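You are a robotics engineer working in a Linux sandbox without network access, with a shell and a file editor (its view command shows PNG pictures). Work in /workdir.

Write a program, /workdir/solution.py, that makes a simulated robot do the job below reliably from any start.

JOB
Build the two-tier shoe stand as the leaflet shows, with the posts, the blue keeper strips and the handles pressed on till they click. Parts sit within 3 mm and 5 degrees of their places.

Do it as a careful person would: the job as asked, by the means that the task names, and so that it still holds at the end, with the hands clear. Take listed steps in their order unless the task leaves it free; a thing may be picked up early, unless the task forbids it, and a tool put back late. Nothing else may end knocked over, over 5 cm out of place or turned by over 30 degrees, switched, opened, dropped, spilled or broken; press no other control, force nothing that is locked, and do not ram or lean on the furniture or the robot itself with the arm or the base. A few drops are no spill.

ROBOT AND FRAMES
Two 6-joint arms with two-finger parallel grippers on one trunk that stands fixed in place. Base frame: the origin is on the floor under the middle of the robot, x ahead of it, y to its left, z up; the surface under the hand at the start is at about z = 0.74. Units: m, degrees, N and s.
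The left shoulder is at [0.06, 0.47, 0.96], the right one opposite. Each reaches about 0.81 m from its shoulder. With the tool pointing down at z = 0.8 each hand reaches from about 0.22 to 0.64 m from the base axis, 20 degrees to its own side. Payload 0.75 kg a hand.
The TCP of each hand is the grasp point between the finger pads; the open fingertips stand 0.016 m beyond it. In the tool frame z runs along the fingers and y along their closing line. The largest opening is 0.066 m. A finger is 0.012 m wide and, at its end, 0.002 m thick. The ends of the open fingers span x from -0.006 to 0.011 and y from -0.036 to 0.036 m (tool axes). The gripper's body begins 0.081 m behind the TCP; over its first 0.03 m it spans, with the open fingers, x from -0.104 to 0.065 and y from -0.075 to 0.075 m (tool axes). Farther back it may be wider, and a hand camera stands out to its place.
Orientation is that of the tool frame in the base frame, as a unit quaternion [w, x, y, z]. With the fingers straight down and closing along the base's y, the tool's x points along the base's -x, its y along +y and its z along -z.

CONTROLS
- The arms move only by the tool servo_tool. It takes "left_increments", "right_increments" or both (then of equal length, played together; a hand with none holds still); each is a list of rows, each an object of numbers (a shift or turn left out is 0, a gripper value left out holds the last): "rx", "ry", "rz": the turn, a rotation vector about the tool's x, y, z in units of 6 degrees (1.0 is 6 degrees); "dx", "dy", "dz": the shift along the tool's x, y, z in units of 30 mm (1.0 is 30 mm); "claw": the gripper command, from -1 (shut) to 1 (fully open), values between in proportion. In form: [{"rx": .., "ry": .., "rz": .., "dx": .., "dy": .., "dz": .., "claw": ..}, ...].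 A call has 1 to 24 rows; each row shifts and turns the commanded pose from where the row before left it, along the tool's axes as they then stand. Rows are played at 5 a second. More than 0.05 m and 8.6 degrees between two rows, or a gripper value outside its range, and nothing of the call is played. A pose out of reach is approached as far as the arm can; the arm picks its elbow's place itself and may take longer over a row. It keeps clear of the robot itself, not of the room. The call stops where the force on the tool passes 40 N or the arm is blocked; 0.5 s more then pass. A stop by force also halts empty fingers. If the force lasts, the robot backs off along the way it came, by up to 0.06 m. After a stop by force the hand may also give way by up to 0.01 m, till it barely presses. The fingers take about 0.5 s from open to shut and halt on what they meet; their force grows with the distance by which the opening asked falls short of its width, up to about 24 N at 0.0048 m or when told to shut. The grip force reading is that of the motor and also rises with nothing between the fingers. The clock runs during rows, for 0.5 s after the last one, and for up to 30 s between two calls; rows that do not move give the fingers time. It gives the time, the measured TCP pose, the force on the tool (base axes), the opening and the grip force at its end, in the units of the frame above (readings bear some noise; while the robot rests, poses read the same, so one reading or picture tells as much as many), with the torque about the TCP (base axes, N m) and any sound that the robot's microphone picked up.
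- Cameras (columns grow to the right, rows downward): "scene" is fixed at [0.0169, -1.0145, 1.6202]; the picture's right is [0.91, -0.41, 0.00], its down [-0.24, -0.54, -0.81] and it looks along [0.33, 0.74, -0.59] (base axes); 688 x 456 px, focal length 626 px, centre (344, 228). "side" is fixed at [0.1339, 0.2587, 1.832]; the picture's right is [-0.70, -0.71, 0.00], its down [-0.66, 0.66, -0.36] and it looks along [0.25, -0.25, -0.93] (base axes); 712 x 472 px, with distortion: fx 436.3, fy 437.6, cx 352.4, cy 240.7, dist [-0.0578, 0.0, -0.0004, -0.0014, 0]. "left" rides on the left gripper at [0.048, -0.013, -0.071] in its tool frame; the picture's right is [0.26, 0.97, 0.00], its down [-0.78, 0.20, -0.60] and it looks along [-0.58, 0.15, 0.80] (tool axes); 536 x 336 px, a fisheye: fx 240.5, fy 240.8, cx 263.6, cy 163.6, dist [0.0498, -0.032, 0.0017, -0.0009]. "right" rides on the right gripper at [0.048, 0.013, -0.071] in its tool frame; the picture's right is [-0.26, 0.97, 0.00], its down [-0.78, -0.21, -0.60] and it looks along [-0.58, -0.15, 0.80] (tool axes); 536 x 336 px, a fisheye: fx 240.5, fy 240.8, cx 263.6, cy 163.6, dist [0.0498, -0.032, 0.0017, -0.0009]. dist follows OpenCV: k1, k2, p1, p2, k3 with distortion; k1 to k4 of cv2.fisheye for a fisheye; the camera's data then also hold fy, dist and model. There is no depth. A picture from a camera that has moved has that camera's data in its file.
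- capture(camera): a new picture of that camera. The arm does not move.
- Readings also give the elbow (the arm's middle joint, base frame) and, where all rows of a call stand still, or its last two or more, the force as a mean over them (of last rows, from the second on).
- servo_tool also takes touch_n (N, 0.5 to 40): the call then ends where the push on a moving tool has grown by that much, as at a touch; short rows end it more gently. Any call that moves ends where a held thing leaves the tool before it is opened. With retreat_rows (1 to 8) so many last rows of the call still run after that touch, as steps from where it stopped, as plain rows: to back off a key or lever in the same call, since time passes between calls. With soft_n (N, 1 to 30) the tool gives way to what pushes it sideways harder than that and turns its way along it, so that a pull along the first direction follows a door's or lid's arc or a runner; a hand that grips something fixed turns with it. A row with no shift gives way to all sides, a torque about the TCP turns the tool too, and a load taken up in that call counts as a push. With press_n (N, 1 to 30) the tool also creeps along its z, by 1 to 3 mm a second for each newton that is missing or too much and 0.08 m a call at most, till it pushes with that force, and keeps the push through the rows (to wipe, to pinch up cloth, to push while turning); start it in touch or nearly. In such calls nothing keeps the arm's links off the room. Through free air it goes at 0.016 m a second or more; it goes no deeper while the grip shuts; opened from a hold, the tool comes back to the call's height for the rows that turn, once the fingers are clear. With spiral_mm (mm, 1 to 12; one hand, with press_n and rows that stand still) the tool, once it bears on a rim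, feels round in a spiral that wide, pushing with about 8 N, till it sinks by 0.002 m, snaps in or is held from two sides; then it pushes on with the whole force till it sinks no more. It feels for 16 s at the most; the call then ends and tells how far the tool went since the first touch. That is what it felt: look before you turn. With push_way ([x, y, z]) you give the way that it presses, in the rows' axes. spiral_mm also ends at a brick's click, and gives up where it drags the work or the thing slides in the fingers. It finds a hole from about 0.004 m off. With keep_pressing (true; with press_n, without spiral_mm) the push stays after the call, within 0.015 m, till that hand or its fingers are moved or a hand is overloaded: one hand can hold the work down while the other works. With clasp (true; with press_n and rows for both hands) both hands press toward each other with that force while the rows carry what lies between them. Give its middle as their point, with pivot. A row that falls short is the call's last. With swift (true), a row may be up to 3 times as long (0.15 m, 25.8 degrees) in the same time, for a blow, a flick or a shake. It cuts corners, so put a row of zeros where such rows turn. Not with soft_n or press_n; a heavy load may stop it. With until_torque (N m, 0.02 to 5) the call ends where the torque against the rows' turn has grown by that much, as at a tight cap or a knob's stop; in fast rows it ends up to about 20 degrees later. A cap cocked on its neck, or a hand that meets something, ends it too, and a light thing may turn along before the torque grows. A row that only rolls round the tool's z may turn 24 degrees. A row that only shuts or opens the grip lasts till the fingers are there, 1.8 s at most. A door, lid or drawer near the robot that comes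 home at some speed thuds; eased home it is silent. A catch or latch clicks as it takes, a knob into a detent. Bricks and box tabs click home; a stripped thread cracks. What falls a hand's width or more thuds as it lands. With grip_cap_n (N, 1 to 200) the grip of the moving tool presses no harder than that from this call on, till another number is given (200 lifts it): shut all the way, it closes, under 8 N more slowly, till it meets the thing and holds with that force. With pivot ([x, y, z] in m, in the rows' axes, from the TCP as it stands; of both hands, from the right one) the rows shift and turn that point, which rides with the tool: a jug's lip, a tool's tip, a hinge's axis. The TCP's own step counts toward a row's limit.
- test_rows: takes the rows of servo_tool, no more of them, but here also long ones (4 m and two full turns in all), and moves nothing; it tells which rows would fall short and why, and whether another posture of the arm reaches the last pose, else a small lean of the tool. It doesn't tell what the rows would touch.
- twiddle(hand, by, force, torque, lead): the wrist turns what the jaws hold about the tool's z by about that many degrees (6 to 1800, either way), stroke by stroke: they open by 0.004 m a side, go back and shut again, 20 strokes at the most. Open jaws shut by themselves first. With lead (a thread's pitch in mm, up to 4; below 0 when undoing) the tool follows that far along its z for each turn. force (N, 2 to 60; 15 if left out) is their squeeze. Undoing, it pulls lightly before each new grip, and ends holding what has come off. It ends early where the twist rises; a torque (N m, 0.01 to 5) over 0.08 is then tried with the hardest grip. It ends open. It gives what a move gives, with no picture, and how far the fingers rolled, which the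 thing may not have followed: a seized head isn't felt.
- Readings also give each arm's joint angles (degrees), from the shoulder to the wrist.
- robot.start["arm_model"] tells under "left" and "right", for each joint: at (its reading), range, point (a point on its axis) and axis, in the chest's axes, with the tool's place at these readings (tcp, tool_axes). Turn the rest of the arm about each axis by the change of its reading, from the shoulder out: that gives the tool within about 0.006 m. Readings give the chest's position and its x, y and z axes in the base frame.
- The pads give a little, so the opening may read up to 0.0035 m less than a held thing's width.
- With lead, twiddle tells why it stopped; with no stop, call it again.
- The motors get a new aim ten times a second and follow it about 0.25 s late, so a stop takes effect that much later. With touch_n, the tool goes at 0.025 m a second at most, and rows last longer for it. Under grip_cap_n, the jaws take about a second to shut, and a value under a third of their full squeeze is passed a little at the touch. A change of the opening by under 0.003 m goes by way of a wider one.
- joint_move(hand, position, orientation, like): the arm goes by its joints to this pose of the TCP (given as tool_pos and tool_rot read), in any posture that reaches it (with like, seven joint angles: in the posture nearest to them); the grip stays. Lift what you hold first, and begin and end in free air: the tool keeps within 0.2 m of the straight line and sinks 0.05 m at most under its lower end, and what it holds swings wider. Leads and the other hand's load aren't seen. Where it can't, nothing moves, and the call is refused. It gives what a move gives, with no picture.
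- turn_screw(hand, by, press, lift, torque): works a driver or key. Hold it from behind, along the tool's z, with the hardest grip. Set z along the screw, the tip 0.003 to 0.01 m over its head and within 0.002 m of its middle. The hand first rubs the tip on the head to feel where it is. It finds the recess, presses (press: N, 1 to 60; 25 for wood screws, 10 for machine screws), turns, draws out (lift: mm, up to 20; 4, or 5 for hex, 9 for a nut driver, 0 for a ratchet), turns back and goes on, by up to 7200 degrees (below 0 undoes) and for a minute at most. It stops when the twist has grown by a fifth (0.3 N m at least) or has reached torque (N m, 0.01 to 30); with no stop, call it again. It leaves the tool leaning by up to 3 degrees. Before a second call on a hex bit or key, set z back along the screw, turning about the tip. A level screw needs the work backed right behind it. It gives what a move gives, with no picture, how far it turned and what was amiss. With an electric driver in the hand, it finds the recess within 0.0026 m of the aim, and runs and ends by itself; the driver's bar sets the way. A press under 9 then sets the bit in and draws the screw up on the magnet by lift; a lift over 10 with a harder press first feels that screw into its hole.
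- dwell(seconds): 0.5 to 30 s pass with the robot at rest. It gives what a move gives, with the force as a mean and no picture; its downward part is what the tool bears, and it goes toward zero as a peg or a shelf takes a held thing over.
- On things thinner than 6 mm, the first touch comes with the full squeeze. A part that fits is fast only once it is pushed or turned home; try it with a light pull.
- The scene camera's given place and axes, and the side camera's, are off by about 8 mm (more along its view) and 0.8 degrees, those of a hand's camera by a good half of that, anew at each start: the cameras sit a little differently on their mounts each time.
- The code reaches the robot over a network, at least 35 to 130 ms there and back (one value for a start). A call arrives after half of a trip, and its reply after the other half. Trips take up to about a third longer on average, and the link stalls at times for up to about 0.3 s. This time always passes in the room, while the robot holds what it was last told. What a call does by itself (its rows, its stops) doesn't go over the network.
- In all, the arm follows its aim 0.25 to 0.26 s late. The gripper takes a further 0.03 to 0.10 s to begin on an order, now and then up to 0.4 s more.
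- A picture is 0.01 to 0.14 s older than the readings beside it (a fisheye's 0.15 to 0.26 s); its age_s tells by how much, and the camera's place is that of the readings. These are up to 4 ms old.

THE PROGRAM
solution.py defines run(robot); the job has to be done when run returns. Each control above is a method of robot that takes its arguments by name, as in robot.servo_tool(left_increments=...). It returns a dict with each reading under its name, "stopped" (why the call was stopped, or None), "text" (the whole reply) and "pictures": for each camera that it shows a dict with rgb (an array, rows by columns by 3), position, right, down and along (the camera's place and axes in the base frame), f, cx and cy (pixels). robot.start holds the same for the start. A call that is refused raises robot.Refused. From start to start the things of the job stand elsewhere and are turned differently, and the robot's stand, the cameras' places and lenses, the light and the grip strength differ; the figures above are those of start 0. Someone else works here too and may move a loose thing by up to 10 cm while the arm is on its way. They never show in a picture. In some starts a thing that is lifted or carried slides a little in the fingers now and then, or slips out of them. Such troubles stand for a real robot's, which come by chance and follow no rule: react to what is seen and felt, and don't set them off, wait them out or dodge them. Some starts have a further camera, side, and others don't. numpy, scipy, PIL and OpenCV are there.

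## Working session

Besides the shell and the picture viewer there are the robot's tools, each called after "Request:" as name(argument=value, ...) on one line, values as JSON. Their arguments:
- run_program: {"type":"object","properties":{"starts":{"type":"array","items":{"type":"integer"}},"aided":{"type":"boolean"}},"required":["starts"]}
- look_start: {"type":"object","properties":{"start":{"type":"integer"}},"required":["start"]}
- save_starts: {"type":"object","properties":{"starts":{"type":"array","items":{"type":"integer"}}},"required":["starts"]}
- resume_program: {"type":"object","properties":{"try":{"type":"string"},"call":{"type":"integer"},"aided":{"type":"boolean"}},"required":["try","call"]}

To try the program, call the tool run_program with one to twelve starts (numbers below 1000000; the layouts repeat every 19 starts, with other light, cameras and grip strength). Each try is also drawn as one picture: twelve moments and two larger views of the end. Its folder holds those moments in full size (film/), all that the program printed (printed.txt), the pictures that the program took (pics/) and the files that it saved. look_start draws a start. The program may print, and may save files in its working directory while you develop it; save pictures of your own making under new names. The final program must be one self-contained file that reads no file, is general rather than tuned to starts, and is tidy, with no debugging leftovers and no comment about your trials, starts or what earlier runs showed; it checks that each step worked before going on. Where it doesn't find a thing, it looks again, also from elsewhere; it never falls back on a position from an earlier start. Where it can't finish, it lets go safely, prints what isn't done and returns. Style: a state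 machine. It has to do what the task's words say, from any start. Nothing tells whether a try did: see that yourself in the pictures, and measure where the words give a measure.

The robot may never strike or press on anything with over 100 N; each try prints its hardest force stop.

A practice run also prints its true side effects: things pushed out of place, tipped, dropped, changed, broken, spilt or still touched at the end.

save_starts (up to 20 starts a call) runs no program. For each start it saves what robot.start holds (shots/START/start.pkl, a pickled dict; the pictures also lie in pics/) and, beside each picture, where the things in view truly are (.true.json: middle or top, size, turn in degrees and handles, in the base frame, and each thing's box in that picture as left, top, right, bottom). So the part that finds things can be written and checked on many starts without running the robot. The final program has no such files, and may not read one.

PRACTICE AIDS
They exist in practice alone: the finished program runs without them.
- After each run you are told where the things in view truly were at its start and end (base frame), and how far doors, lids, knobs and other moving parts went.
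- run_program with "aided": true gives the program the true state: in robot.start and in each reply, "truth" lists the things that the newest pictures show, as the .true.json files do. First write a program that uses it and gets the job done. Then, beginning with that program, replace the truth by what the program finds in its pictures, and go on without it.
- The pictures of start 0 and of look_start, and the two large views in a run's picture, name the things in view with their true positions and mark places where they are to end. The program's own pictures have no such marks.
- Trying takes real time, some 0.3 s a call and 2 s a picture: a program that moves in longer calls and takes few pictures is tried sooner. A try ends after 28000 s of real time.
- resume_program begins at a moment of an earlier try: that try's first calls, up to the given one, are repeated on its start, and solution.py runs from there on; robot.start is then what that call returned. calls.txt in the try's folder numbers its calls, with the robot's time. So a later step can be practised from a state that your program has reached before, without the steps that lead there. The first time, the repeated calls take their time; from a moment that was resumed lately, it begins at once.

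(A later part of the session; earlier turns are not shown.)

View /workdir/v/a.png

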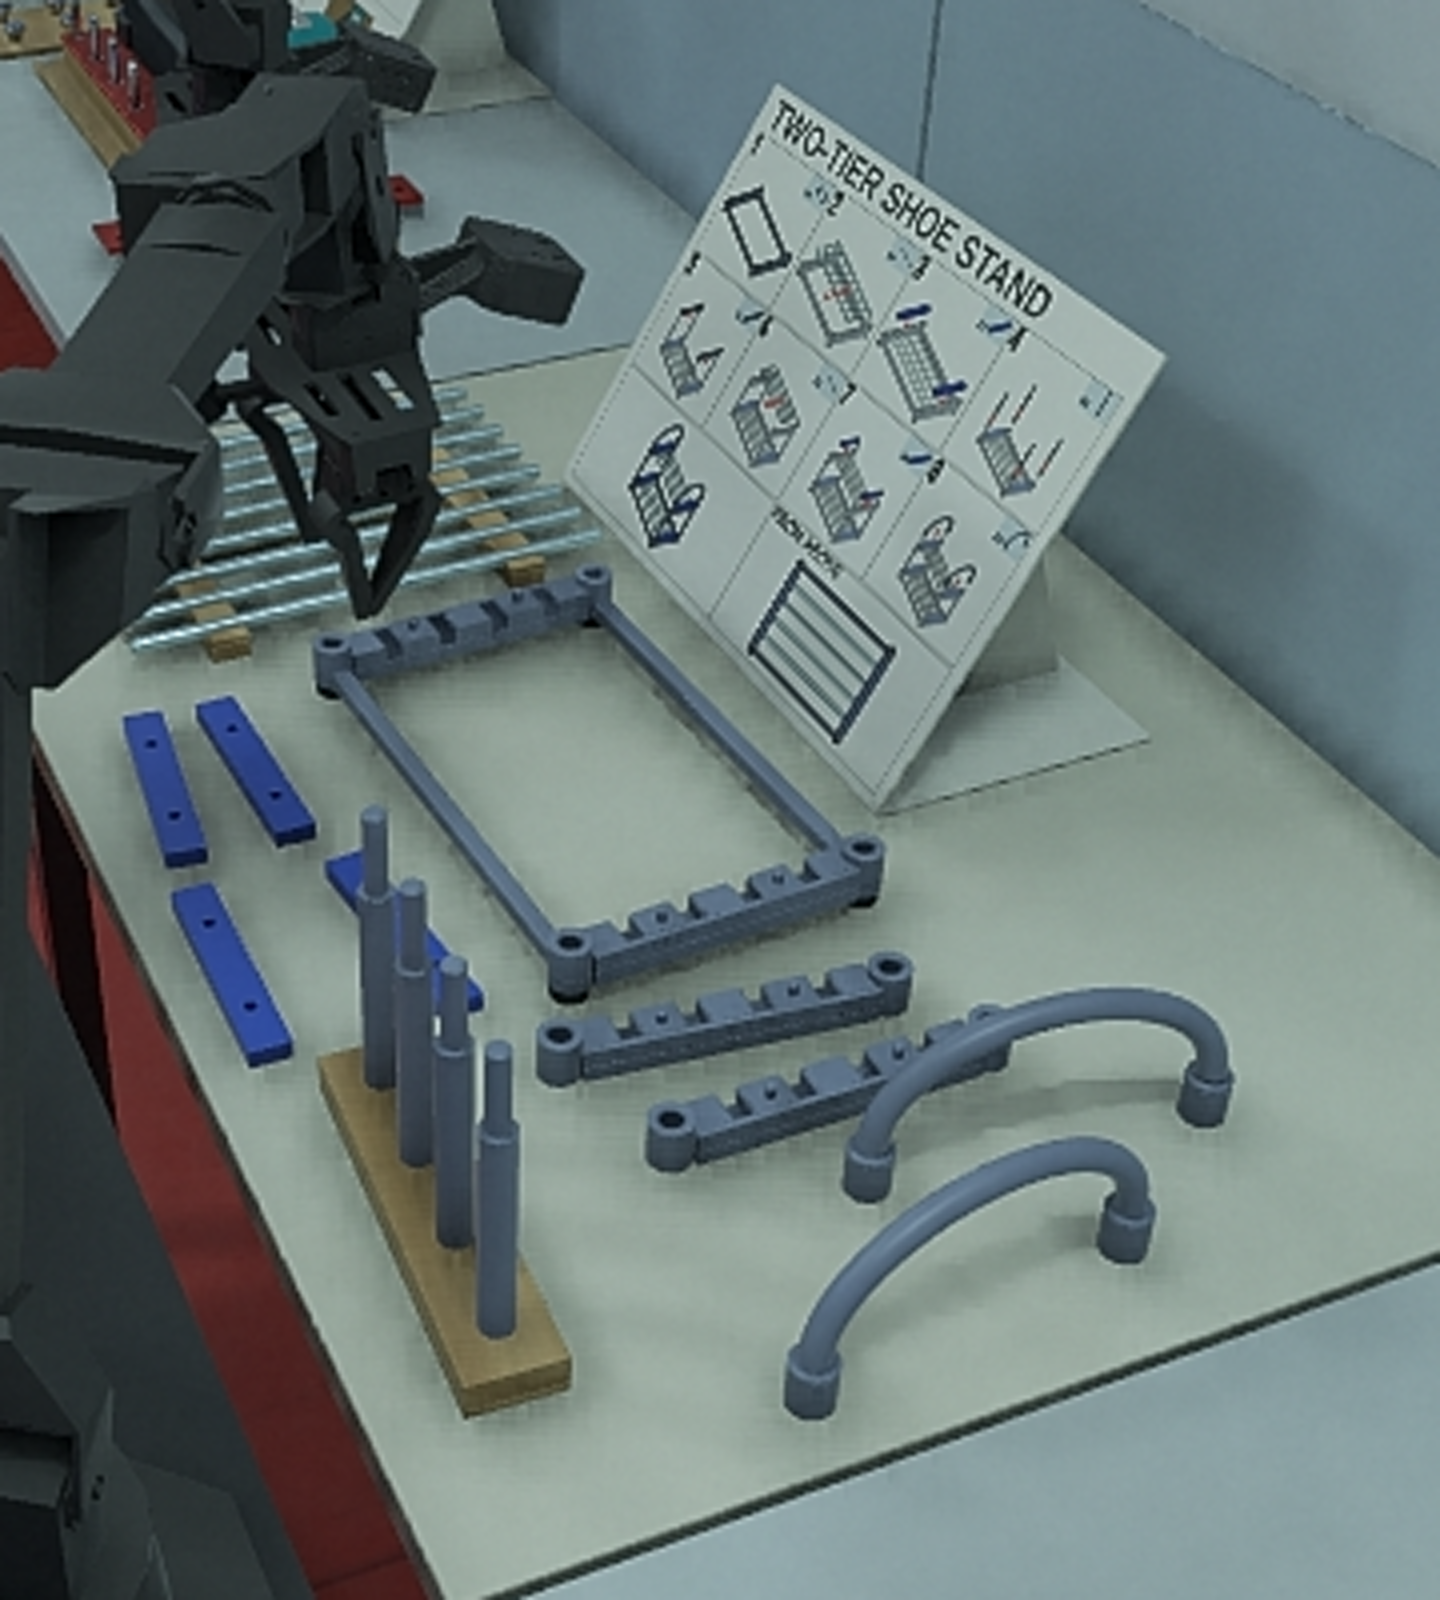

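View /workdir/v/b.png

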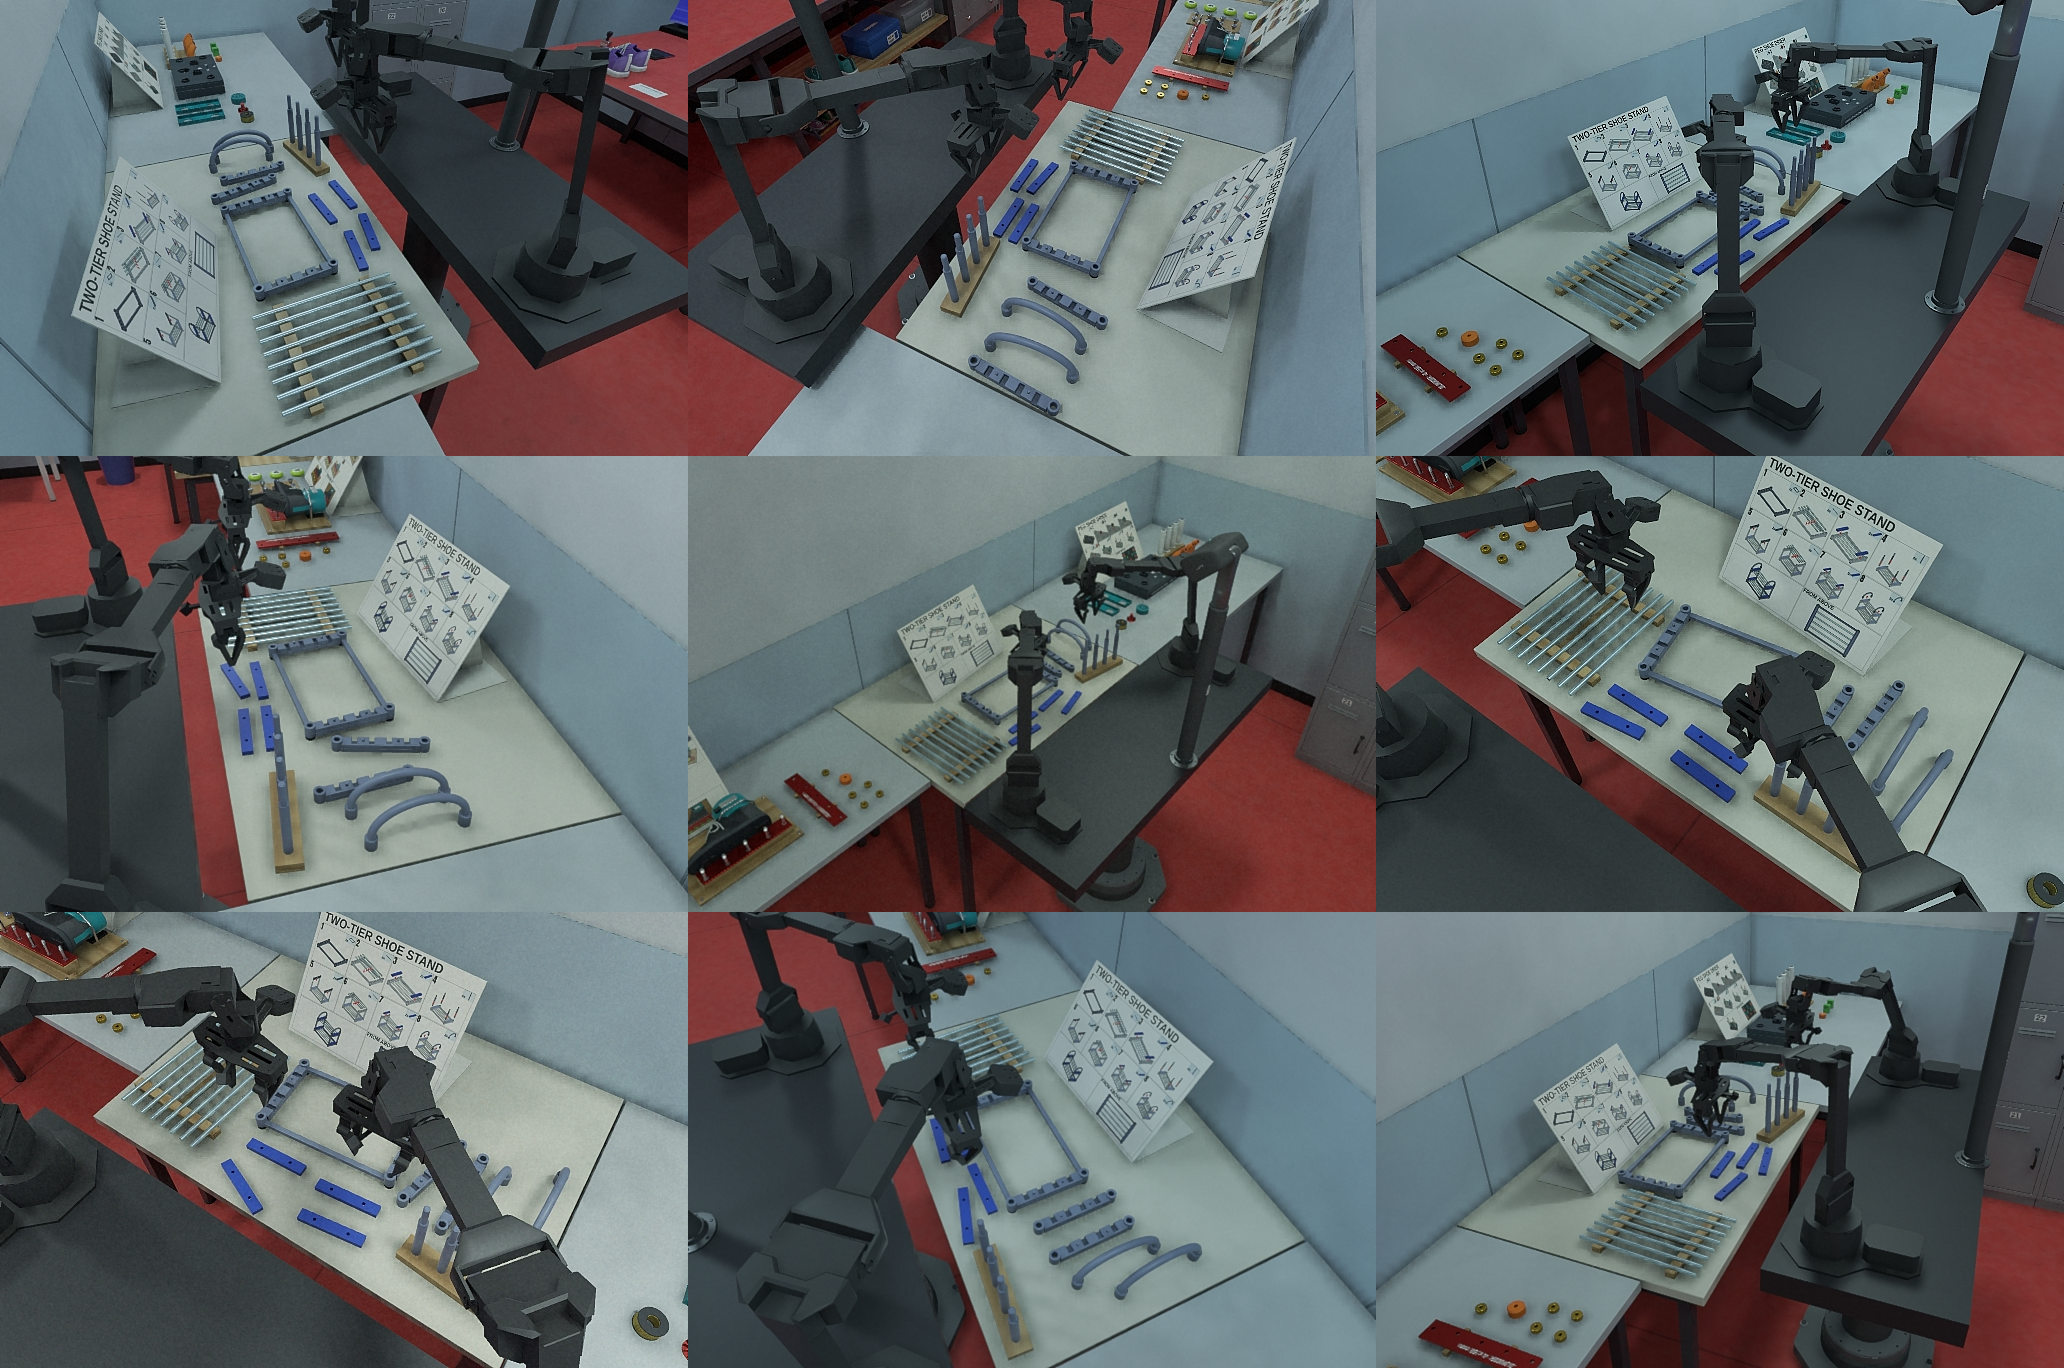

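View /workdir/v/c.png

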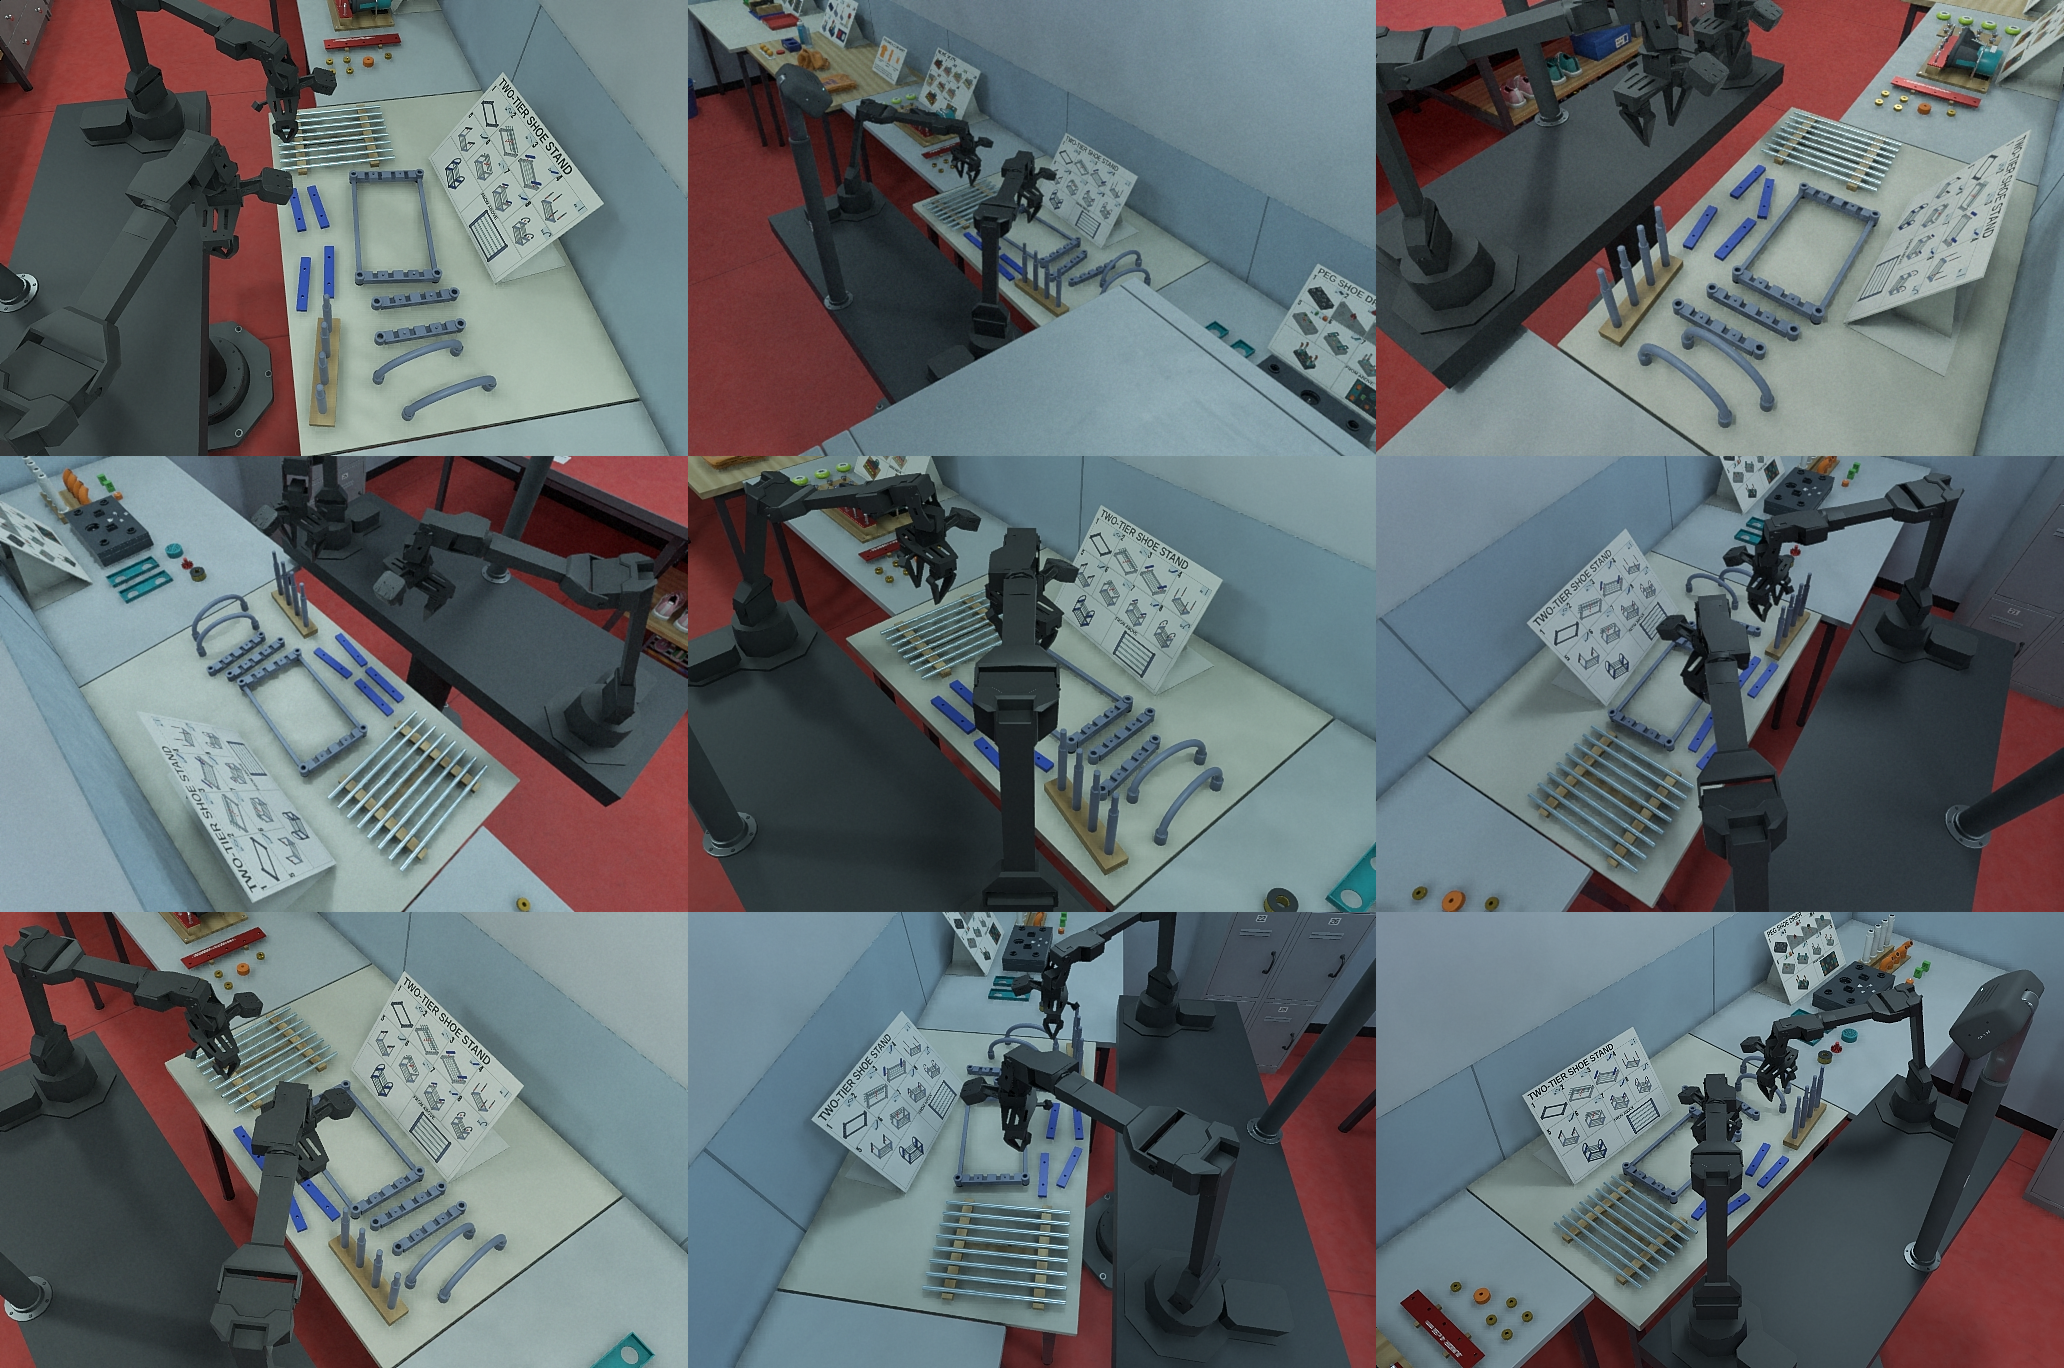

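```bash
cd /workdir; python3 -c "
import json,glob,pickle
for s in range(19):
    th={}
    for f in glob.glob(f'shots/{s}/pics/*.true.json'):
        for t in json.load(open(f))['things']:
            th[(t['name'],tuple(t['centre']))]=t
    d=pickle.load(open(f'shots/{s}/start.pkl','rb'))
    print('---',s, d['chest position'], d['left_tool_pos'],d['right_tool_pos'], [ (c,p['f'],p['rgb'].shape) for c,p in d['pictures'].items()])
    n=0
    for k in sorted(th):
        t=th[k]
        if t['name']=='steel rod':
            n+=1
            if n not in (1,8): continue
        print('  ',t['name'],t['centre'],t['size'],t['yaw'],t['tilt'],t['foot_top_z'],{a:b for a,b in t.items() if a not in ('name','centre','size','yaw','tilt','foot_top_z','box')})
"
```

```text
--- 0 [-0.0001, -0.0001, 0.96] [0.3749, 0.1865, 1.0175] [0.3361, -0.1116, 1.0293] [('scene', 626.4, (456, 688, 3)), ('right', 240.5, (336, 536, 3)), ('left', 240.5, (336, 536, 3)), ('side', 436.3, (472, 712, 3))]
   arched handle [0.608, -0.31, 0.789] [0.024, 0.204, 0.099] -97.0 0 [0.74, 0.839] {}
   corner post [0.313, -0.328, 0.838] [0.018, 0.018, 0.184] 87.0 0 [0.746, 0.929] {}
   corner post [0.316, -0.273, 0.838] [0.018, 0.018, 0.184] 87.0 0 [0.746, 0.929] {}
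   corner post [0.319, -0.219, 0.838] [0.018, 0.018, 0.184] 87.0 0 [0.746, 0.929] {}
   corner post [0.322, -0.164, 0.838] [0.018, 0.018, 0.184] 87.0 0 [0.746, 0.929] {}
   notched side bar [0.504, -0.18, 0.754] [0.024, 0.203, 0.028] -96.0 0 [0.74, 0.768] {}
   notched side bar [0.53, -0.245, 0.754] [0.024, 0.203, 0.028] -90.0 0 [0.74, 0.768] {}
   stand base frame [0.525, 0.042, 0.759] [0.334, 0.204, 0.038] -87.0 0 [0.74, 0.778] {}
   steel rod [0.473, 0.483, 0.757] [0.324, 0.01, 0.01] 2.0 11 [0.751, 0.763] {}
   steel rod [0.481, 0.266, 0.757] [0.324, 0.01, 0.01] 2.0 11 [0.751, 0.763] {}
--- 1 [-0.0002, -0.0, 0.96] [0.3195, 0.1523, 1.0484] [0.2614, -0.1258, 1.0893] [('scene', 409.4, (456, 688, 3)), ('right', 240.5, (336, 536, 3)), ('left', 240.5, (336, 536, 3)), ('side', 381.3, (472, 712, 3))]
   arched handle [0.537, -0.325, 0.789] [0.024, 0.204, 0.099] -89.0 0 [0.74, 0.839] {}
   corner post [0.318, -0.207, 0.838] [0.018, 0.018, 0.184] 102.0 0 [0.746, 0.929] {}
   corner post [0.33, -0.26, 0.838] [0.018, 0.018, 0.184] 102.0 0 [0.746, 0.929] {}
   corner post [0.342, -0.314, 0.838] [0.018, 0.018, 0.184] 102.0 0 [0.746, 0.929] {}
   corner post [0.354, -0.368, 0.838] [0.018, 0.018, 0.184] 102.0 0 [0.746, 0.929] {}
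   notched side bar [0.517, -0.251, 0.754] [0.024, 0.203, 0.028] 95.0 0 [0.74, 0.768] {}
   notched side bar [0.557, -0.182, 0.754] [0.024, 0.203, 0.028] -78.0 0 [0.74, 0.768] {}
   stand base frame [0.529, 0.062, 0.759] [0.334, 0.204, 0.038] -86.0 0 [0.74, 0.778] {}
   steel rod [0.472, 0.498, 0.757] [0.324, 0.01, 0.01] 1.0 11 [0.751, 0.763] {}
   steel rod [0.476, 0.281, 0.757] [0.324, 0.01, 0.01] 1.0 11 [0.751, 0.763] {}
--- 2 [0.0001, -0.0001, 0.96] [0.3626, 0.208, 1.0055] [0.3213, -0.1492, 1.0377] [('scene', 415.5, (456, 688, 3)), ('right', 240.5, (336, 536, 3)), ('left', 240.5, (336, 536, 3)), ('side', 580.8, (472, 712, 3))]
   arched handle [0.524, -0.288, 0.789] [0.024, 0.204, 0.099] -93.0 0 [0.74, 0.839] {}
   corner post [0.308, -0.15, 0.838] [0.018, 0.018, 0.184] 95.0 0 [0.746, 0.929] {}
   corner post [0.313, -0.205, 0.838] [0.018, 0.018, 0.184] 95.0 0 [0.746, 0.929] {}
   corner post [0.317, -0.259, 0.838] [0.018, 0.018, 0.184] 95.0 0 [0.746, 0.929] {}
   corner post [0.322, -0.314, 0.838] [0.018, 0.018, 0.184] 95.0 0 [0.746, 0.929] {}
   notched side bar [0.521, -0.423, 0.754] [0.024, 0.203, 0.028] 86.0 0 [0.74, 0.768] {}
   notched side bar [0.545, -0.209, 0.754] [0.024, 0.203, 0.028] 82.0 0 [0.74, 0.768] {}
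   stand base frame [0.486, 0.051, 0.759] [0.334, 0.204, 0.038] -90.0 0 [0.74, 0.778] {}
   steel rod [0.482, 0.266, 0.757] [0.324, 0.01, 0.01] -5.0 11 [0.751, 0.763] {}
   steel rod [0.499, 0.482, 0.757] [0.324, 0.01, 0.01] -5.0 11 [0.751, 0.763] {}
--- 3 [0.0, 0.0001, 0.96] [0.3351, 0.1158, 1.0243] [0.3585, -0.2157, 1.0577] [('scene', 626.4, (456, 688, 3)), ('right', 240.5, (336, 536, 3)), ('left', 240.5, (336, 536, 3)), ('side', 607.4, (472, 712, 3))]
   arched handle [0.541, -0.365, 0.789] [0.024, 0.204, 0.099] -95.0 0 [0.74, 0.839] {}
   corner post [0.367, -0.278, 0.838] [0.018, 0.018, 0.184] 99.0 0 [0.746, 0.929] {}
   corner post [0.375, -0.333, 0.838] [0.018, 0.018, 0.184] 99.0 0 [0.746, 0.929] {}
   corner post [0.383, -0.387, 0.838] [0.018, 0.018, 0.184] 99.0 0 [0.746, 0.929] {}
   corner post [0.391, -0.441, 0.838] [0.018, 0.018, 0.184] 99.0 0 [0.746, 0.929] {}
   notched side bar [0.523, -0.201, 0.754] [0.024, 0.203, 0.028] -87.0 0 [0.74, 0.768] {}
   notched side bar [0.569, -0.288, 0.754] [0.024, 0.203, 0.028] -100.0 0 [0.74, 0.768] {}
   stand base frame [0.543, 0.001, 0.759] [0.334, 0.204, 0.038] -90.0 0 [0.74, 0.778] {}
   steel rod [0.517, 0.208, 0.757] [0.324, 0.01, 0.01] -1.0 11 [0.751, 0.763] {}
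   steel rod [0.521, 0.425, 0.757] [0.324, 0.01, 0.01] -1.0 11 [0.751, 0.763] {}
--- 4 [0.0001, -0.0, 0.9601] [0.349, 0.3258, 1.0279] [0.2847, -0.0549, 1.0418] [('scene', 626.4, (456, 688, 3)), ('right', 240.5, (336, 536, 3)), ('left', 240.5, (336, 536, 3)), ('side', 484.4, (472, 712, 3))]
   arched handle [0.546, -0.217, 0.789] [0.024, 0.204, 0.099] -92.0 0 [0.74, 0.839] {}
   corner post [0.326, -0.277, 0.838] [0.018, 0.018, 0.184] 83.0 0 [0.746, 0.929] {}
   corner post [0.333, -0.223, 0.838] [0.018, 0.018, 0.184] 83.0 0 [0.746, 0.929] {}
   corner post [0.34, -0.168, 0.838] [0.018, 0.018, 0.184] 83.0 0 [0.746, 0.929] {}
   corner post [0.347, -0.114, 0.838] [0.018, 0.018, 0.184] 83.0 0 [0.746, 0.929] {}
   notched side bar [0.499, -0.155, 0.754] [0.024, 0.203, 0.028] -87.0 0 [0.74, 0.768] {}
   notched side bar [0.563, -0.057, 0.754] [0.024, 0.203, 0.028] -107.0 0 [0.74, 0.768] {}
   stand base frame [0.509, 0.176, 0.759] [0.334, 0.204, 0.038] -86.0 0 [0.74, 0.778] {}
   steel rod [0.462, 0.538, 0.757] [0.324, 0.01, 0.01] 0.0 11 [0.751, 0.763] {}
   steel rod [0.464, 0.383, 0.757] [0.324, 0.01, 0.01] 0.0 11 [0.751, 0.763] {}
--- 5 [0.0, -0.0, 0.9601] [0.3321, 0.1228, 0.9979] [0.3141, -0.1639, 1.0762] [('scene', 626.4, (456, 688, 3)), ('right', 240.5, (336, 536, 3)), ('left', 240.5, (336, 536, 3)), ('side', 607.4, (472, 712, 3))]
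   arched handle [0.528, -0.322, 0.789] [0.024, 0.204, 0.099] -88.0 0 [0.74, 0.839] {}
   corner post [0.324, -0.383, 0.838] [0.018, 0.018, 0.184] 79.0 0 [0.746, 0.929] {}
   corner post [0.334, -0.329, 0.838] [0.018, 0.018, 0.184] 79.0 0 [0.746, 0.929] {}
   corner post [0.344, -0.275, 0.838] [0.018, 0.018, 0.184] 79.0 0 [0.746, 0.929] {}
   corner post [0.355, -0.221, 0.838] [0.018, 0.018, 0.184] 79.0 0 [0.746, 0.929] {}
   notched side bar [0.508, -0.24, 0.754] [0.024, 0.203, 0.028] -99.0 0 [0.74, 0.768] {}
   notched side bar [0.525, -0.174, 0.754] [0.024, 0.203, 0.028] 85.0 0 [0.74, 0.768] {}
   stand base frame [0.508, 0.039, 0.759] [0.334, 0.204, 0.038] -93.0 0 [0.74, 0.778] {}
   steel rod [0.46, 0.499, 0.757] [0.324, 0.01, 0.01] 2.0 11 [0.751, 0.763] {}
   steel rod [0.466, 0.282, 0.757] [0.324, 0.01, 0.01] 2.0 11 [0.751, 0.763] {}
--- 6 [-0.0, -0.0002, 0.9601] [0.4428, 0.3027, 0.992] [0.3456, -0.0754, 0.9648] [('scene', 543.1, (456, 688, 3)), ('right', 240.5, (336, 536, 3)), ('left', 240.5, (336, 536, 3)), ('side', 385.1, (472, 712, 3))]
   arched handle [0.598, -0.221, 0.789] [0.024, 0.204, 0.099] -91.0 0 [0.74, 0.839] {}
   corner post [0.382, -0.24, 0.838] [0.018, 0.018, 0.184] 89.0 0 [0.746, 0.929] {}
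   corner post [0.383, -0.185, 0.838] [0.018, 0.018, 0.184] 89.0 0 [0.746, 0.929] {}
   corner post [0.384, -0.13, 0.838] [0.018, 0.018, 0.184] 89.0 0 [0.746, 0.929] {}
   corner post [0.386, -0.075, 0.838] [0.018, 0.018, 0.184] 89.0 0 [0.746, 0.929] {}
   notched side bar [0.571, -0.078, 0.754] [0.024, 0.203, 0.028] -90.0 0 [0.74, 0.768] {}
   notched side bar [0.641, -0.149, 0.754] [0.024, 0.203, 0.028] -94.0 0 [0.74, 0.768] {}
   stand base frame [0.571, 0.15, 0.759] [0.334, 0.204, 0.038] -81.0 0 [0.74, 0.778] {}
   steel rod [0.488, 0.371, 0.757] [0.324, 0.01, 0.01] -2.0 11 [0.751, 0.763] {}
   steel rod [0.494, 0.588, 0.757] [0.324, 0.01, 0.01] -2.0 11 [0.751, 0.763] {}
--- 7 [-0.0, 0.0001, 0.9599] [0.3207, 0.1508, 1.0439] [0.3452, -0.0779, 0.9991] [('scene', 544.7, (456, 688, 3)), ('right', 240.5, (336, 536, 3)), ('left', 240.5, (336, 536, 3)), ('side', 530.4, (472, 712, 3))]
   arched handle [0.5, -0.24, 0.789] [0.024, 0.204, 0.099] -94.0 0 [0.74, 0.839] {}
   corner post [0.331, -0.339, 0.838] [0.018, 0.018, 0.184] 85.0 0 [0.746, 0.929] {}
   corner post [0.336, -0.285, 0.838] [0.018, 0.018, 0.184] 85.0 0 [0.746, 0.929] {}
   corner post [0.341, -0.23, 0.838] [0.018, 0.018, 0.184] 85.0 0 [0.746, 0.929] {}
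   corner post [0.346, -0.175, 0.838] [0.018, 0.018, 0.184] 85.0 0 [0.746, 0.929] {}
   notched side bar [0.511, -0.191, 0.754] [0.024, 0.203, 0.028] -90.0 0 [0.74, 0.768] {}
   notched side bar [0.521, -0.118, 0.754] [0.024, 0.203, 0.028] -103.0 0 [0.74, 0.768] {}
   stand base frame [0.533, 0.106, 0.759] [0.334, 0.204, 0.038] -86.0 0 [0.74, 0.778] {}
   steel rod [0.458, 0.328, 0.757] [0.324, 0.01, 0.01] -3.0 11 [0.751, 0.763] {}
   steel rod [0.47, 0.544, 0.757] [0.324, 0.01, 0.01] -3.0 11 [0.751, 0.763] {}
--- 8 [-0.0, -0.0001, 0.9601] [0.3297, 0.1304, 1.0266] [0.3147, -0.163, 1.0373] [('scene', 467.7, (456, 688, 3)), ('right', 240.5, (336, 536, 3)), ('left', 240.5, (336, 536, 3)), ('side', 607.4, (472, 712, 3))]
   arched handle [0.542, -0.375, 0.789] [0.024, 0.204, 0.099] -90.0 0 [0.74, 0.839] {}
   corner post [0.297, -0.423, 0.838] [0.018, 0.018, 0.184] 87.0 0 [0.746, 0.929] {}
   corner post [0.3, -0.368, 0.838] [0.018, 0.018, 0.184] 87.0 0 [0.746, 0.929] {}
   corner post [0.303, -0.313, 0.838] [0.018, 0.018, 0.184] 87.0 0 [0.746, 0.929] {}
   corner post [0.306, -0.259, 0.838] [0.018, 0.018, 0.184] 87.0 0 [0.746, 0.929] {}
   notched side bar [0.522, -0.232, 0.754] [0.024, 0.203, 0.028] -89.0 0 [0.74, 0.768] {}
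   notched side bar [0.523, -0.306, 0.754] [0.024, 0.203, 0.028] -89.0 0 [0.74, 0.768] {}
   stand base frame [0.488, -0.007, 0.759] [0.334, 0.204, 0.038] -90.0 0 [0.74, 0.778] {}
   steel rod [0.457, 0.443, 0.757] [0.324, 0.01, 0.01] 6.0 11 [0.751, 0.763] {}
   steel rod [0.478, 0.228, 0.757] [0.324, 0.01, 0.01] 6.0 11 [0.751, 0.763] {}
--- 9 [-0.0, 0.0, 0.96] [0.4036, 0.3246, 0.9899] [0.2887, -0.0226, 1.0566] [('scene', 626.4, (456, 688, 3)), ('right', 240.5, (336, 536, 3)), ('left', 240.5, (336, 536, 3)), ('side', 405.3, (472, 712, 3))]
   arched handle [0.649, -0.182, 0.789] [0.024, 0.204, 0.099] -83.0 0 [0.74, 0.839] {}
   corner post [0.349, -0.224, 0.838] [0.018, 0.018, 0.184] 77.0 0 [0.746, 0.929] {}
   corner post [0.362, -0.171, 0.838] [0.018, 0.018, 0.184] 77.0 0 [0.746, 0.929] {}
   corner post [0.375, -0.117, 0.838] [0.018, 0.018, 0.184] 77.0 0 [0.746, 0.929] {}
   corner post [0.387, -0.064, 0.838] [0.018, 0.018, 0.184] 77.0 0 [0.746, 0.929] {}
   notched side bar [0.564, -0.056, 0.754] [0.024, 0.203, 0.028] -91.0 0 [0.74, 0.768] {}
   notched side bar [0.598, -0.121, 0.754] [0.024, 0.203, 0.028] 95.0 0 [0.74, 0.768] {}
   stand base frame [0.595, 0.163, 0.759] [0.334, 0.204, 0.038] -92.0 0 [0.74, 0.778] {}
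   steel rod [0.48, 0.372, 0.757] [0.324, 0.01, 0.01] -4.0 11 [0.751, 0.763] {}
   steel rod [0.494, 0.588, 0.757] [0.324, 0.01, 0.01] -4.0 11 [0.751, 0.763] {}
--- 10 [-0.0, -0.0001, 0.96] [0.3943, 0.2386, 0.9961] [0.2779, -0.0827, 1.0665] [('scene', 445.4, (456, 688, 3)), ('right', 240.5, (336, 536, 3)), ('left', 240.5, (336, 536, 3)), ('side', 423.9, (472, 712, 3))]
   arched handle [0.608, -0.253, 0.789] [0.024, 0.204, 0.099] -80.0 0 [0.74, 0.839] {}
   corner post [0.397, -0.315, 0.838] [0.018, 0.018, 0.184] 78.0 0 [0.746, 0.929] {}
   corner post [0.409, -0.262, 0.838] [0.018, 0.018, 0.184] 78.0 0 [0.746, 0.929] {}
   corner post [0.42, -0.208, 0.838] [0.018, 0.018, 0.184] 78.0 0 [0.746, 0.929] {}
   corner post [0.431, -0.154, 0.838] [0.018, 0.018, 0.184] 78.0 0 [0.746, 0.929] {}
   notched side bar [0.63, -0.187, 0.754] [0.024, 0.203, 0.028] -90.0 0 [0.74, 0.768] {}
   notched side bar [0.639, -0.108, 0.754] [0.024, 0.203, 0.028] -92.0 0 [0.74, 0.768] {}
   stand base frame [0.63, 0.104, 0.759] [0.334, 0.204, 0.038] -97.0 0 [0.74, 0.778] {}
   steel rod [0.528, 0.329, 0.757] [0.324, 0.01, 0.01] -1.0 11 [0.751, 0.763] {}
   steel rod [0.53, 0.546, 0.757] [0.324, 0.01, 0.01] -1.0 11 [0.751, 0.763] {}
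--- 11 [0.0001, 0.0001, 0.9601] [0.381, 0.1728, 0.992] [0.3592, -0.2141, 1.0543] [('scene', 626.4, (456, 688, 3)), ('right', 240.5, (336, 536, 3)), ('left', 240.5, (336, 536, 3)), ('side', 385.2, (472, 712, 3))]
   arched handle [0.673, -0.36, 0.789] [0.024, 0.204, 0.099] -87.0 0 [0.74, 0.839] {}
   corner post [0.365, -0.206, 0.838] [0.018, 0.018, 0.184] 95.0 0 [0.746, 0.929] {}
   corner post [0.371, -0.261, 0.838] [0.018, 0.018, 0.184] 95.0 0 [0.746, 0.929] {}
   corner post [0.376, -0.316, 0.838] [0.018, 0.018, 0.184] 95.0 0 [0.746, 0.929] {}
   corner post [0.381, -0.371, 0.838] [0.018, 0.018, 0.184] 95.0 0 [0.746, 0.929] {}
   notched side bar [0.549, -0.218, 0.754] [0.024, 0.203, 0.028] -79.0 0 [0.74, 0.768] {}
   notched side bar [0.591, -0.301, 0.754] [0.024, 0.203, 0.028] -94.0 0 [0.74, 0.768] {}
   stand base frame [0.553, 0.008, 0.759] [0.334, 0.204, 0.038] -84.0 0 [0.74, 0.778] {}
   steel rod [0.475, 0.442, 0.757] [0.324, 0.01, 0.01] 3.0 11 [0.751, 0.763] {}
   steel rod [0.487, 0.225, 0.757] [0.324, 0.01, 0.01] 3.0 11 [0.751, 0.763] {}
--- 12 [0.0002, 0.0001, 0.9599] [0.2744, 0.0952, 1.0743] [0.3169, -0.159, 1.0865] [('scene', 445.7, (456, 688, 3)), ('right', 240.5, (336, 536, 3)), ('left', 240.5, (336, 536, 3)), ('side', 607.4, (472, 712, 3))]
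   arched handle [0.542, -0.315, 0.789] [0.024, 0.204, 0.099] -97.0 0 [0.74, 0.839] {}
   corner post [0.313, -0.189, 0.838] [0.018, 0.018, 0.184] 94.0 0 [0.746, 0.929] {}
   corner post [0.317, -0.244, 0.838] [0.018, 0.018, 0.184] 94.0 0 [0.746, 0.929] {}
   corner post [0.321, -0.298, 0.838] [0.018, 0.018, 0.184] 94.0 0 [0.746, 0.929] {}
   corner post [0.325, -0.353, 0.838] [0.018, 0.018, 0.184] 94.0 0 [0.746, 0.929] {}
   notched side bar [0.484, -0.253, 0.754] [0.024, 0.203, 0.028] -89.0 0 [0.74, 0.768] {}
   notched side bar [0.519, -0.185, 0.754] [0.024, 0.203, 0.028] -89.0 0 [0.74, 0.768] {}
   stand base frame [0.543, 0.027, 0.759] [0.334, 0.204, 0.038] -90.0 0 [0.74, 0.778] {}
   steel rod [0.438, 0.495, 0.757] [0.324, 0.01, 0.01] 2.0 11 [0.751, 0.763] {}
   steel rod [0.445, 0.278, 0.757] [0.324, 0.01, 0.01] 2.0 11 [0.751, 0.763] {}
--- 13 [-0.0001, -0.0, 0.96] [0.2839, 0.06, 1.0547] [0.3436, -0.2385, 1.0694] [('scene', 393.0, (456, 688, 3)), ('right', 240.5, (336, 536, 3)), ('left', 240.5, (336, 536, 3)), ('side', 402.7, (472, 712, 3))]
   arched handle [0.532, -0.406, 0.789] [0.024, 0.204, 0.099] -96.0 0 [0.74, 0.839] {}
   corner post [0.305, -0.444, 0.838] [0.018, 0.018, 0.184] 81.0 0 [0.746, 0.929] {}
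   corner post [0.314, -0.39, 0.838] [0.018, 0.018, 0.184] 81.0 0 [0.746, 0.929] {}
   corner post [0.322, -0.336, 0.838] [0.018, 0.018, 0.184] 81.0 0 [0.746, 0.929] {}
   corner post [0.33, -0.281, 0.838] [0.018, 0.018, 0.184] 81.0 0 [0.746, 0.929] {}
   notched side bar [0.515, -0.284, 0.754] [0.024, 0.203, 0.028] -88.0 0 [0.74, 0.768] {}
   notched side bar [0.546, -0.339, 0.754] [0.024, 0.203, 0.028] -87.0 0 [0.74, 0.768] {}
   stand base frame [0.522, -0.067, 0.759] [0.334, 0.204, 0.038] -95.0 0 [0.74, 0.778] {}
   steel rod [0.449, 0.375, 0.757] [0.324, 0.01, 0.01] 4.0 11 [0.751, 0.763] {}
   steel rod [0.464, 0.159, 0.757] [0.324, 0.01, 0.01] 4.0 11 [0.751, 0.763] {}
--- 14 [-0.0, 0.0002, 0.96] [0.2816, 0.0704, 1.0856] [0.3172, -0.1575, 1.0721] [('scene', 626.4, (456, 688, 3)), ('right', 240.5, (336, 536, 3)), ('left', 240.5, (336, 536, 3)), ('side', 473.1, (472, 712, 3))]
   arched handle [0.523, -0.365, 0.789] [0.024, 0.204, 0.099] -98.0 0 [0.74, 0.839] {}
   corner post [0.303, -0.416, 0.838] [0.018, 0.018, 0.184] 79.0 0 [0.746, 0.929] {}
   corner post [0.313, -0.362, 0.838] [0.018, 0.018, 0.184] 79.0 0 [0.746, 0.929] {}
   corner post [0.324, -0.308, 0.838] [0.018, 0.018, 0.184] 79.0 0 [0.746, 0.929] {}
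   corner post [0.334, -0.254, 0.838] [0.018, 0.018, 0.184] 79.0 0 [0.746, 0.929] {}
   notched side bar [0.482, -0.298, 0.754] [0.024, 0.203, 0.028] -83.0 0 [0.74, 0.768] {}
   notched side bar [0.534, -0.228, 0.754] [0.024, 0.203, 0.028] -88.0 0 [0.74, 0.768] {}
   stand base frame [0.511, -0.021, 0.759] [0.334, 0.204, 0.038] 92.0 0 [0.74, 0.778] {}
   steel rod [0.464, 0.199, 0.757] [0.324, 0.01, 0.01] -3.0 11 [0.751, 0.763] {}
   steel rod [0.477, 0.415, 0.757] [0.324, 0.01, 0.01] -3.0 11 [0.751, 0.763] {}
--- 15 [-0.0002, 0.0001, 0.9599] [0.3485, 0.0652, 1.0334] [0.3656, -0.2037, 1.0056] [('scene', 395.4, (456, 688, 3)), ('right', 240.5, (336, 536, 3)), ('left', 240.5, (336, 536, 3)), ('side', 607.4, (472, 712, 3))]
   arched handle [0.652, -0.423, 0.789] [0.024, 0.204, 0.099] -89.0 0 [0.74, 0.839] {}
   corner post [0.352, -0.479, 0.838] [0.018, 0.018, 0.184] 87.0 0 [0.746, 0.929] {}
   corner post [0.355, -0.424, 0.838] [0.018, 0.018, 0.184] 87.0 0 [0.746, 0.929] {}
   corner post [0.358, -0.369, 0.838] [0.018, 0.018, 0.184] 87.0 0 [0.746, 0.929] {}
   corner post [0.361, -0.314, 0.838] [0.018, 0.018, 0.184] 87.0 0 [0.746, 0.929] {}
   notched side bar [0.533, -0.344, 0.754] [0.024, 0.203, 0.028] -85.0 0 [0.74, 0.768] {}
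   notched side bar [0.548, -0.261, 0.754] [0.024, 0.203, 0.028] -96.0 0 [0.74, 0.768] {}
   stand base frame [0.553, -0.036, 0.759] [0.334, 0.204, 0.038] -89.0 0 [0.74, 0.778] {}
   steel rod [0.51, 0.179, 0.757] [0.324, 0.01, 0.01] -2.0 11 [0.751, 0.763] {}
   steel rod [0.517, 0.396, 0.757] [0.324, 0.01, 0.01] -2.0 11 [0.751, 0.763] {}
--- 16 [0.0, -0.0001, 0.96] [0.322, 0.1477, 1.0432] [0.3103, -0.1716, 1.0791] [('scene', 626.4, (456, 688, 3)), ('right', 240.5, (336, 536, 3)), ('left', 240.5, (336, 536, 3)), ('side', 392.5, (472, 712, 3))]
   arched handle [0.537, -0.368, 0.789] [0.024, 0.204, 0.099] -85.0 0 [0.74, 0.839] {}
   corner post [0.379, -0.285, 0.838] [0.018, 0.018, 0.184] 90.0 0 [0.746, 0.929] {}
   corner post [0.379, -0.23, 0.838] [0.018, 0.018, 0.184] 90.0 0 [0.746, 0.929] {}
   corner post [0.38, -0.395, 0.838] [0.018, 0.018, 0.184] 90.0 0 [0.746, 0.929] {}
   corner post [0.38, -0.34, 0.838] [0.018, 0.018, 0.184] 90.0 0 [0.746, 0.929] {}
   notched side bar [0.557, -0.231, 0.754] [0.024, 0.203, 0.028] -94.0 0 [0.74, 0.768] {}
   notched side bar [0.562, -0.301, 0.754] [0.024, 0.203, 0.028] -91.0 0 [0.74, 0.768] {}
   stand base frame [0.542, -0.023, 0.759] [0.334, 0.204, 0.038] -92.0 0 [0.74, 0.778] {}
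   steel rod [0.514, 0.45, 0.757] [0.324, 0.01, 0.01] 3.0 11 [0.751, 0.763] {}
   steel rod [0.526, 0.233, 0.757] [0.324, 0.01, 0.01] 3.0 11 [0.751, 0.763] {}
--- 17 [-0.0003, 0.0, 0.9601] [0.4042, 0.2183, 1.001] [0.3797, -0.1742, 0.9914] [('scene', 376.4, (456, 688, 3)), ('right', 240.5, (336, 536, 3)), ('left', 240.5, (336, 536, 3)), ('side', 607.4, (472, 712, 3))]
   arched handle [0.522, -0.3, 0.789] [0.024, 0.204, 0.099] -96.0 0 [0.74, 0.839] {}
   corner post [0.298, -0.21, 0.838] [0.018, 0.018, 0.184] 99.0 0 [0.746, 0.929] {}
   corner post [0.306, -0.264, 0.838] [0.018, 0.018, 0.184] 99.0 0 [0.746, 0.929] {}
   corner post [0.315, -0.318, 0.838] [0.018, 0.018, 0.184] 99.0 0 [0.746, 0.929] {}
   corner post [0.323, -0.373, 0.838] [0.018, 0.018, 0.184] 99.0 0 [0.746, 0.929] {}
   notched side bar [0.472, -0.176, 0.754] [0.024, 0.203, 0.028] -91.0 0 [0.74, 0.768] {}
   notched side bar [0.576, -0.228, 0.754] [0.024, 0.203, 0.028] -88.0 0 [0.74, 0.768] {}
   stand base frame [0.525, 0.045, 0.759] [0.334, 0.204, 0.038] -81.0 0 [0.74, 0.778] {}
   steel rod [0.438, 0.489, 0.757] [0.324, 0.01, 0.01] 2.0 11 [0.751, 0.763] {}
   steel rod [0.445, 0.273, 0.757] [0.324, 0.01, 0.01] 2.0 11 [0.751, 0.763] {}
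--- 18 [0.0001, -0.0001, 0.96] [0.3276, 0.1338, 0.9953] [0.3312, -0.1238, 1.0023] [('scene', 626.4, (456, 688, 3)), ('right', 240.5, (336, 536, 3)), ('left', 240.5, (336, 536, 3)), ('side', 461.9, (472, 712, 3))]
   arched handle [0.507, -0.306, 0.789] [0.024, 0.204, 0.099] -88.0 0 [0.74, 0.839] {}
   corner post [0.307, -0.212, 0.838] [0.018, 0.018, 0.184] 98.0 0 [0.746, 0.929] {}
   corner post [0.315, -0.267, 0.838] [0.018, 0.018, 0.184] 98.0 0 [0.746, 0.929] {}
   corner post [0.323, -0.321, 0.838] [0.018, 0.018, 0.184] 98.0 0 [0.746, 0.929] {}
   corner post [0.331, -0.375, 0.838] [0.018, 0.018, 0.184] 98.0 0 [0.746, 0.929] {}
   notched side bar [0.552, -0.238, 0.754] [0.024, 0.203, 0.028] -98.0 0 [0.74, 0.768] {}
   notched side bar [0.633, -0.17, 0.754] [0.024, 0.203, 0.028] -93.0 0 [0.74, 0.768] {}
   stand base frame [0.534, 0.047, 0.759] [0.334, 0.204, 0.038] -88.0 0 [0.74, 0.778] {}
   steel rod [0.469, 0.437, 0.757] [0.324, 0.01, 0.01] 0.0 11 [0.751, 0.763] {}
   steel rod [0.47, 0.406, 0.757] [0.324, 0.01, 0.01] 0.0 11 [0.751, 0.763] {}
```

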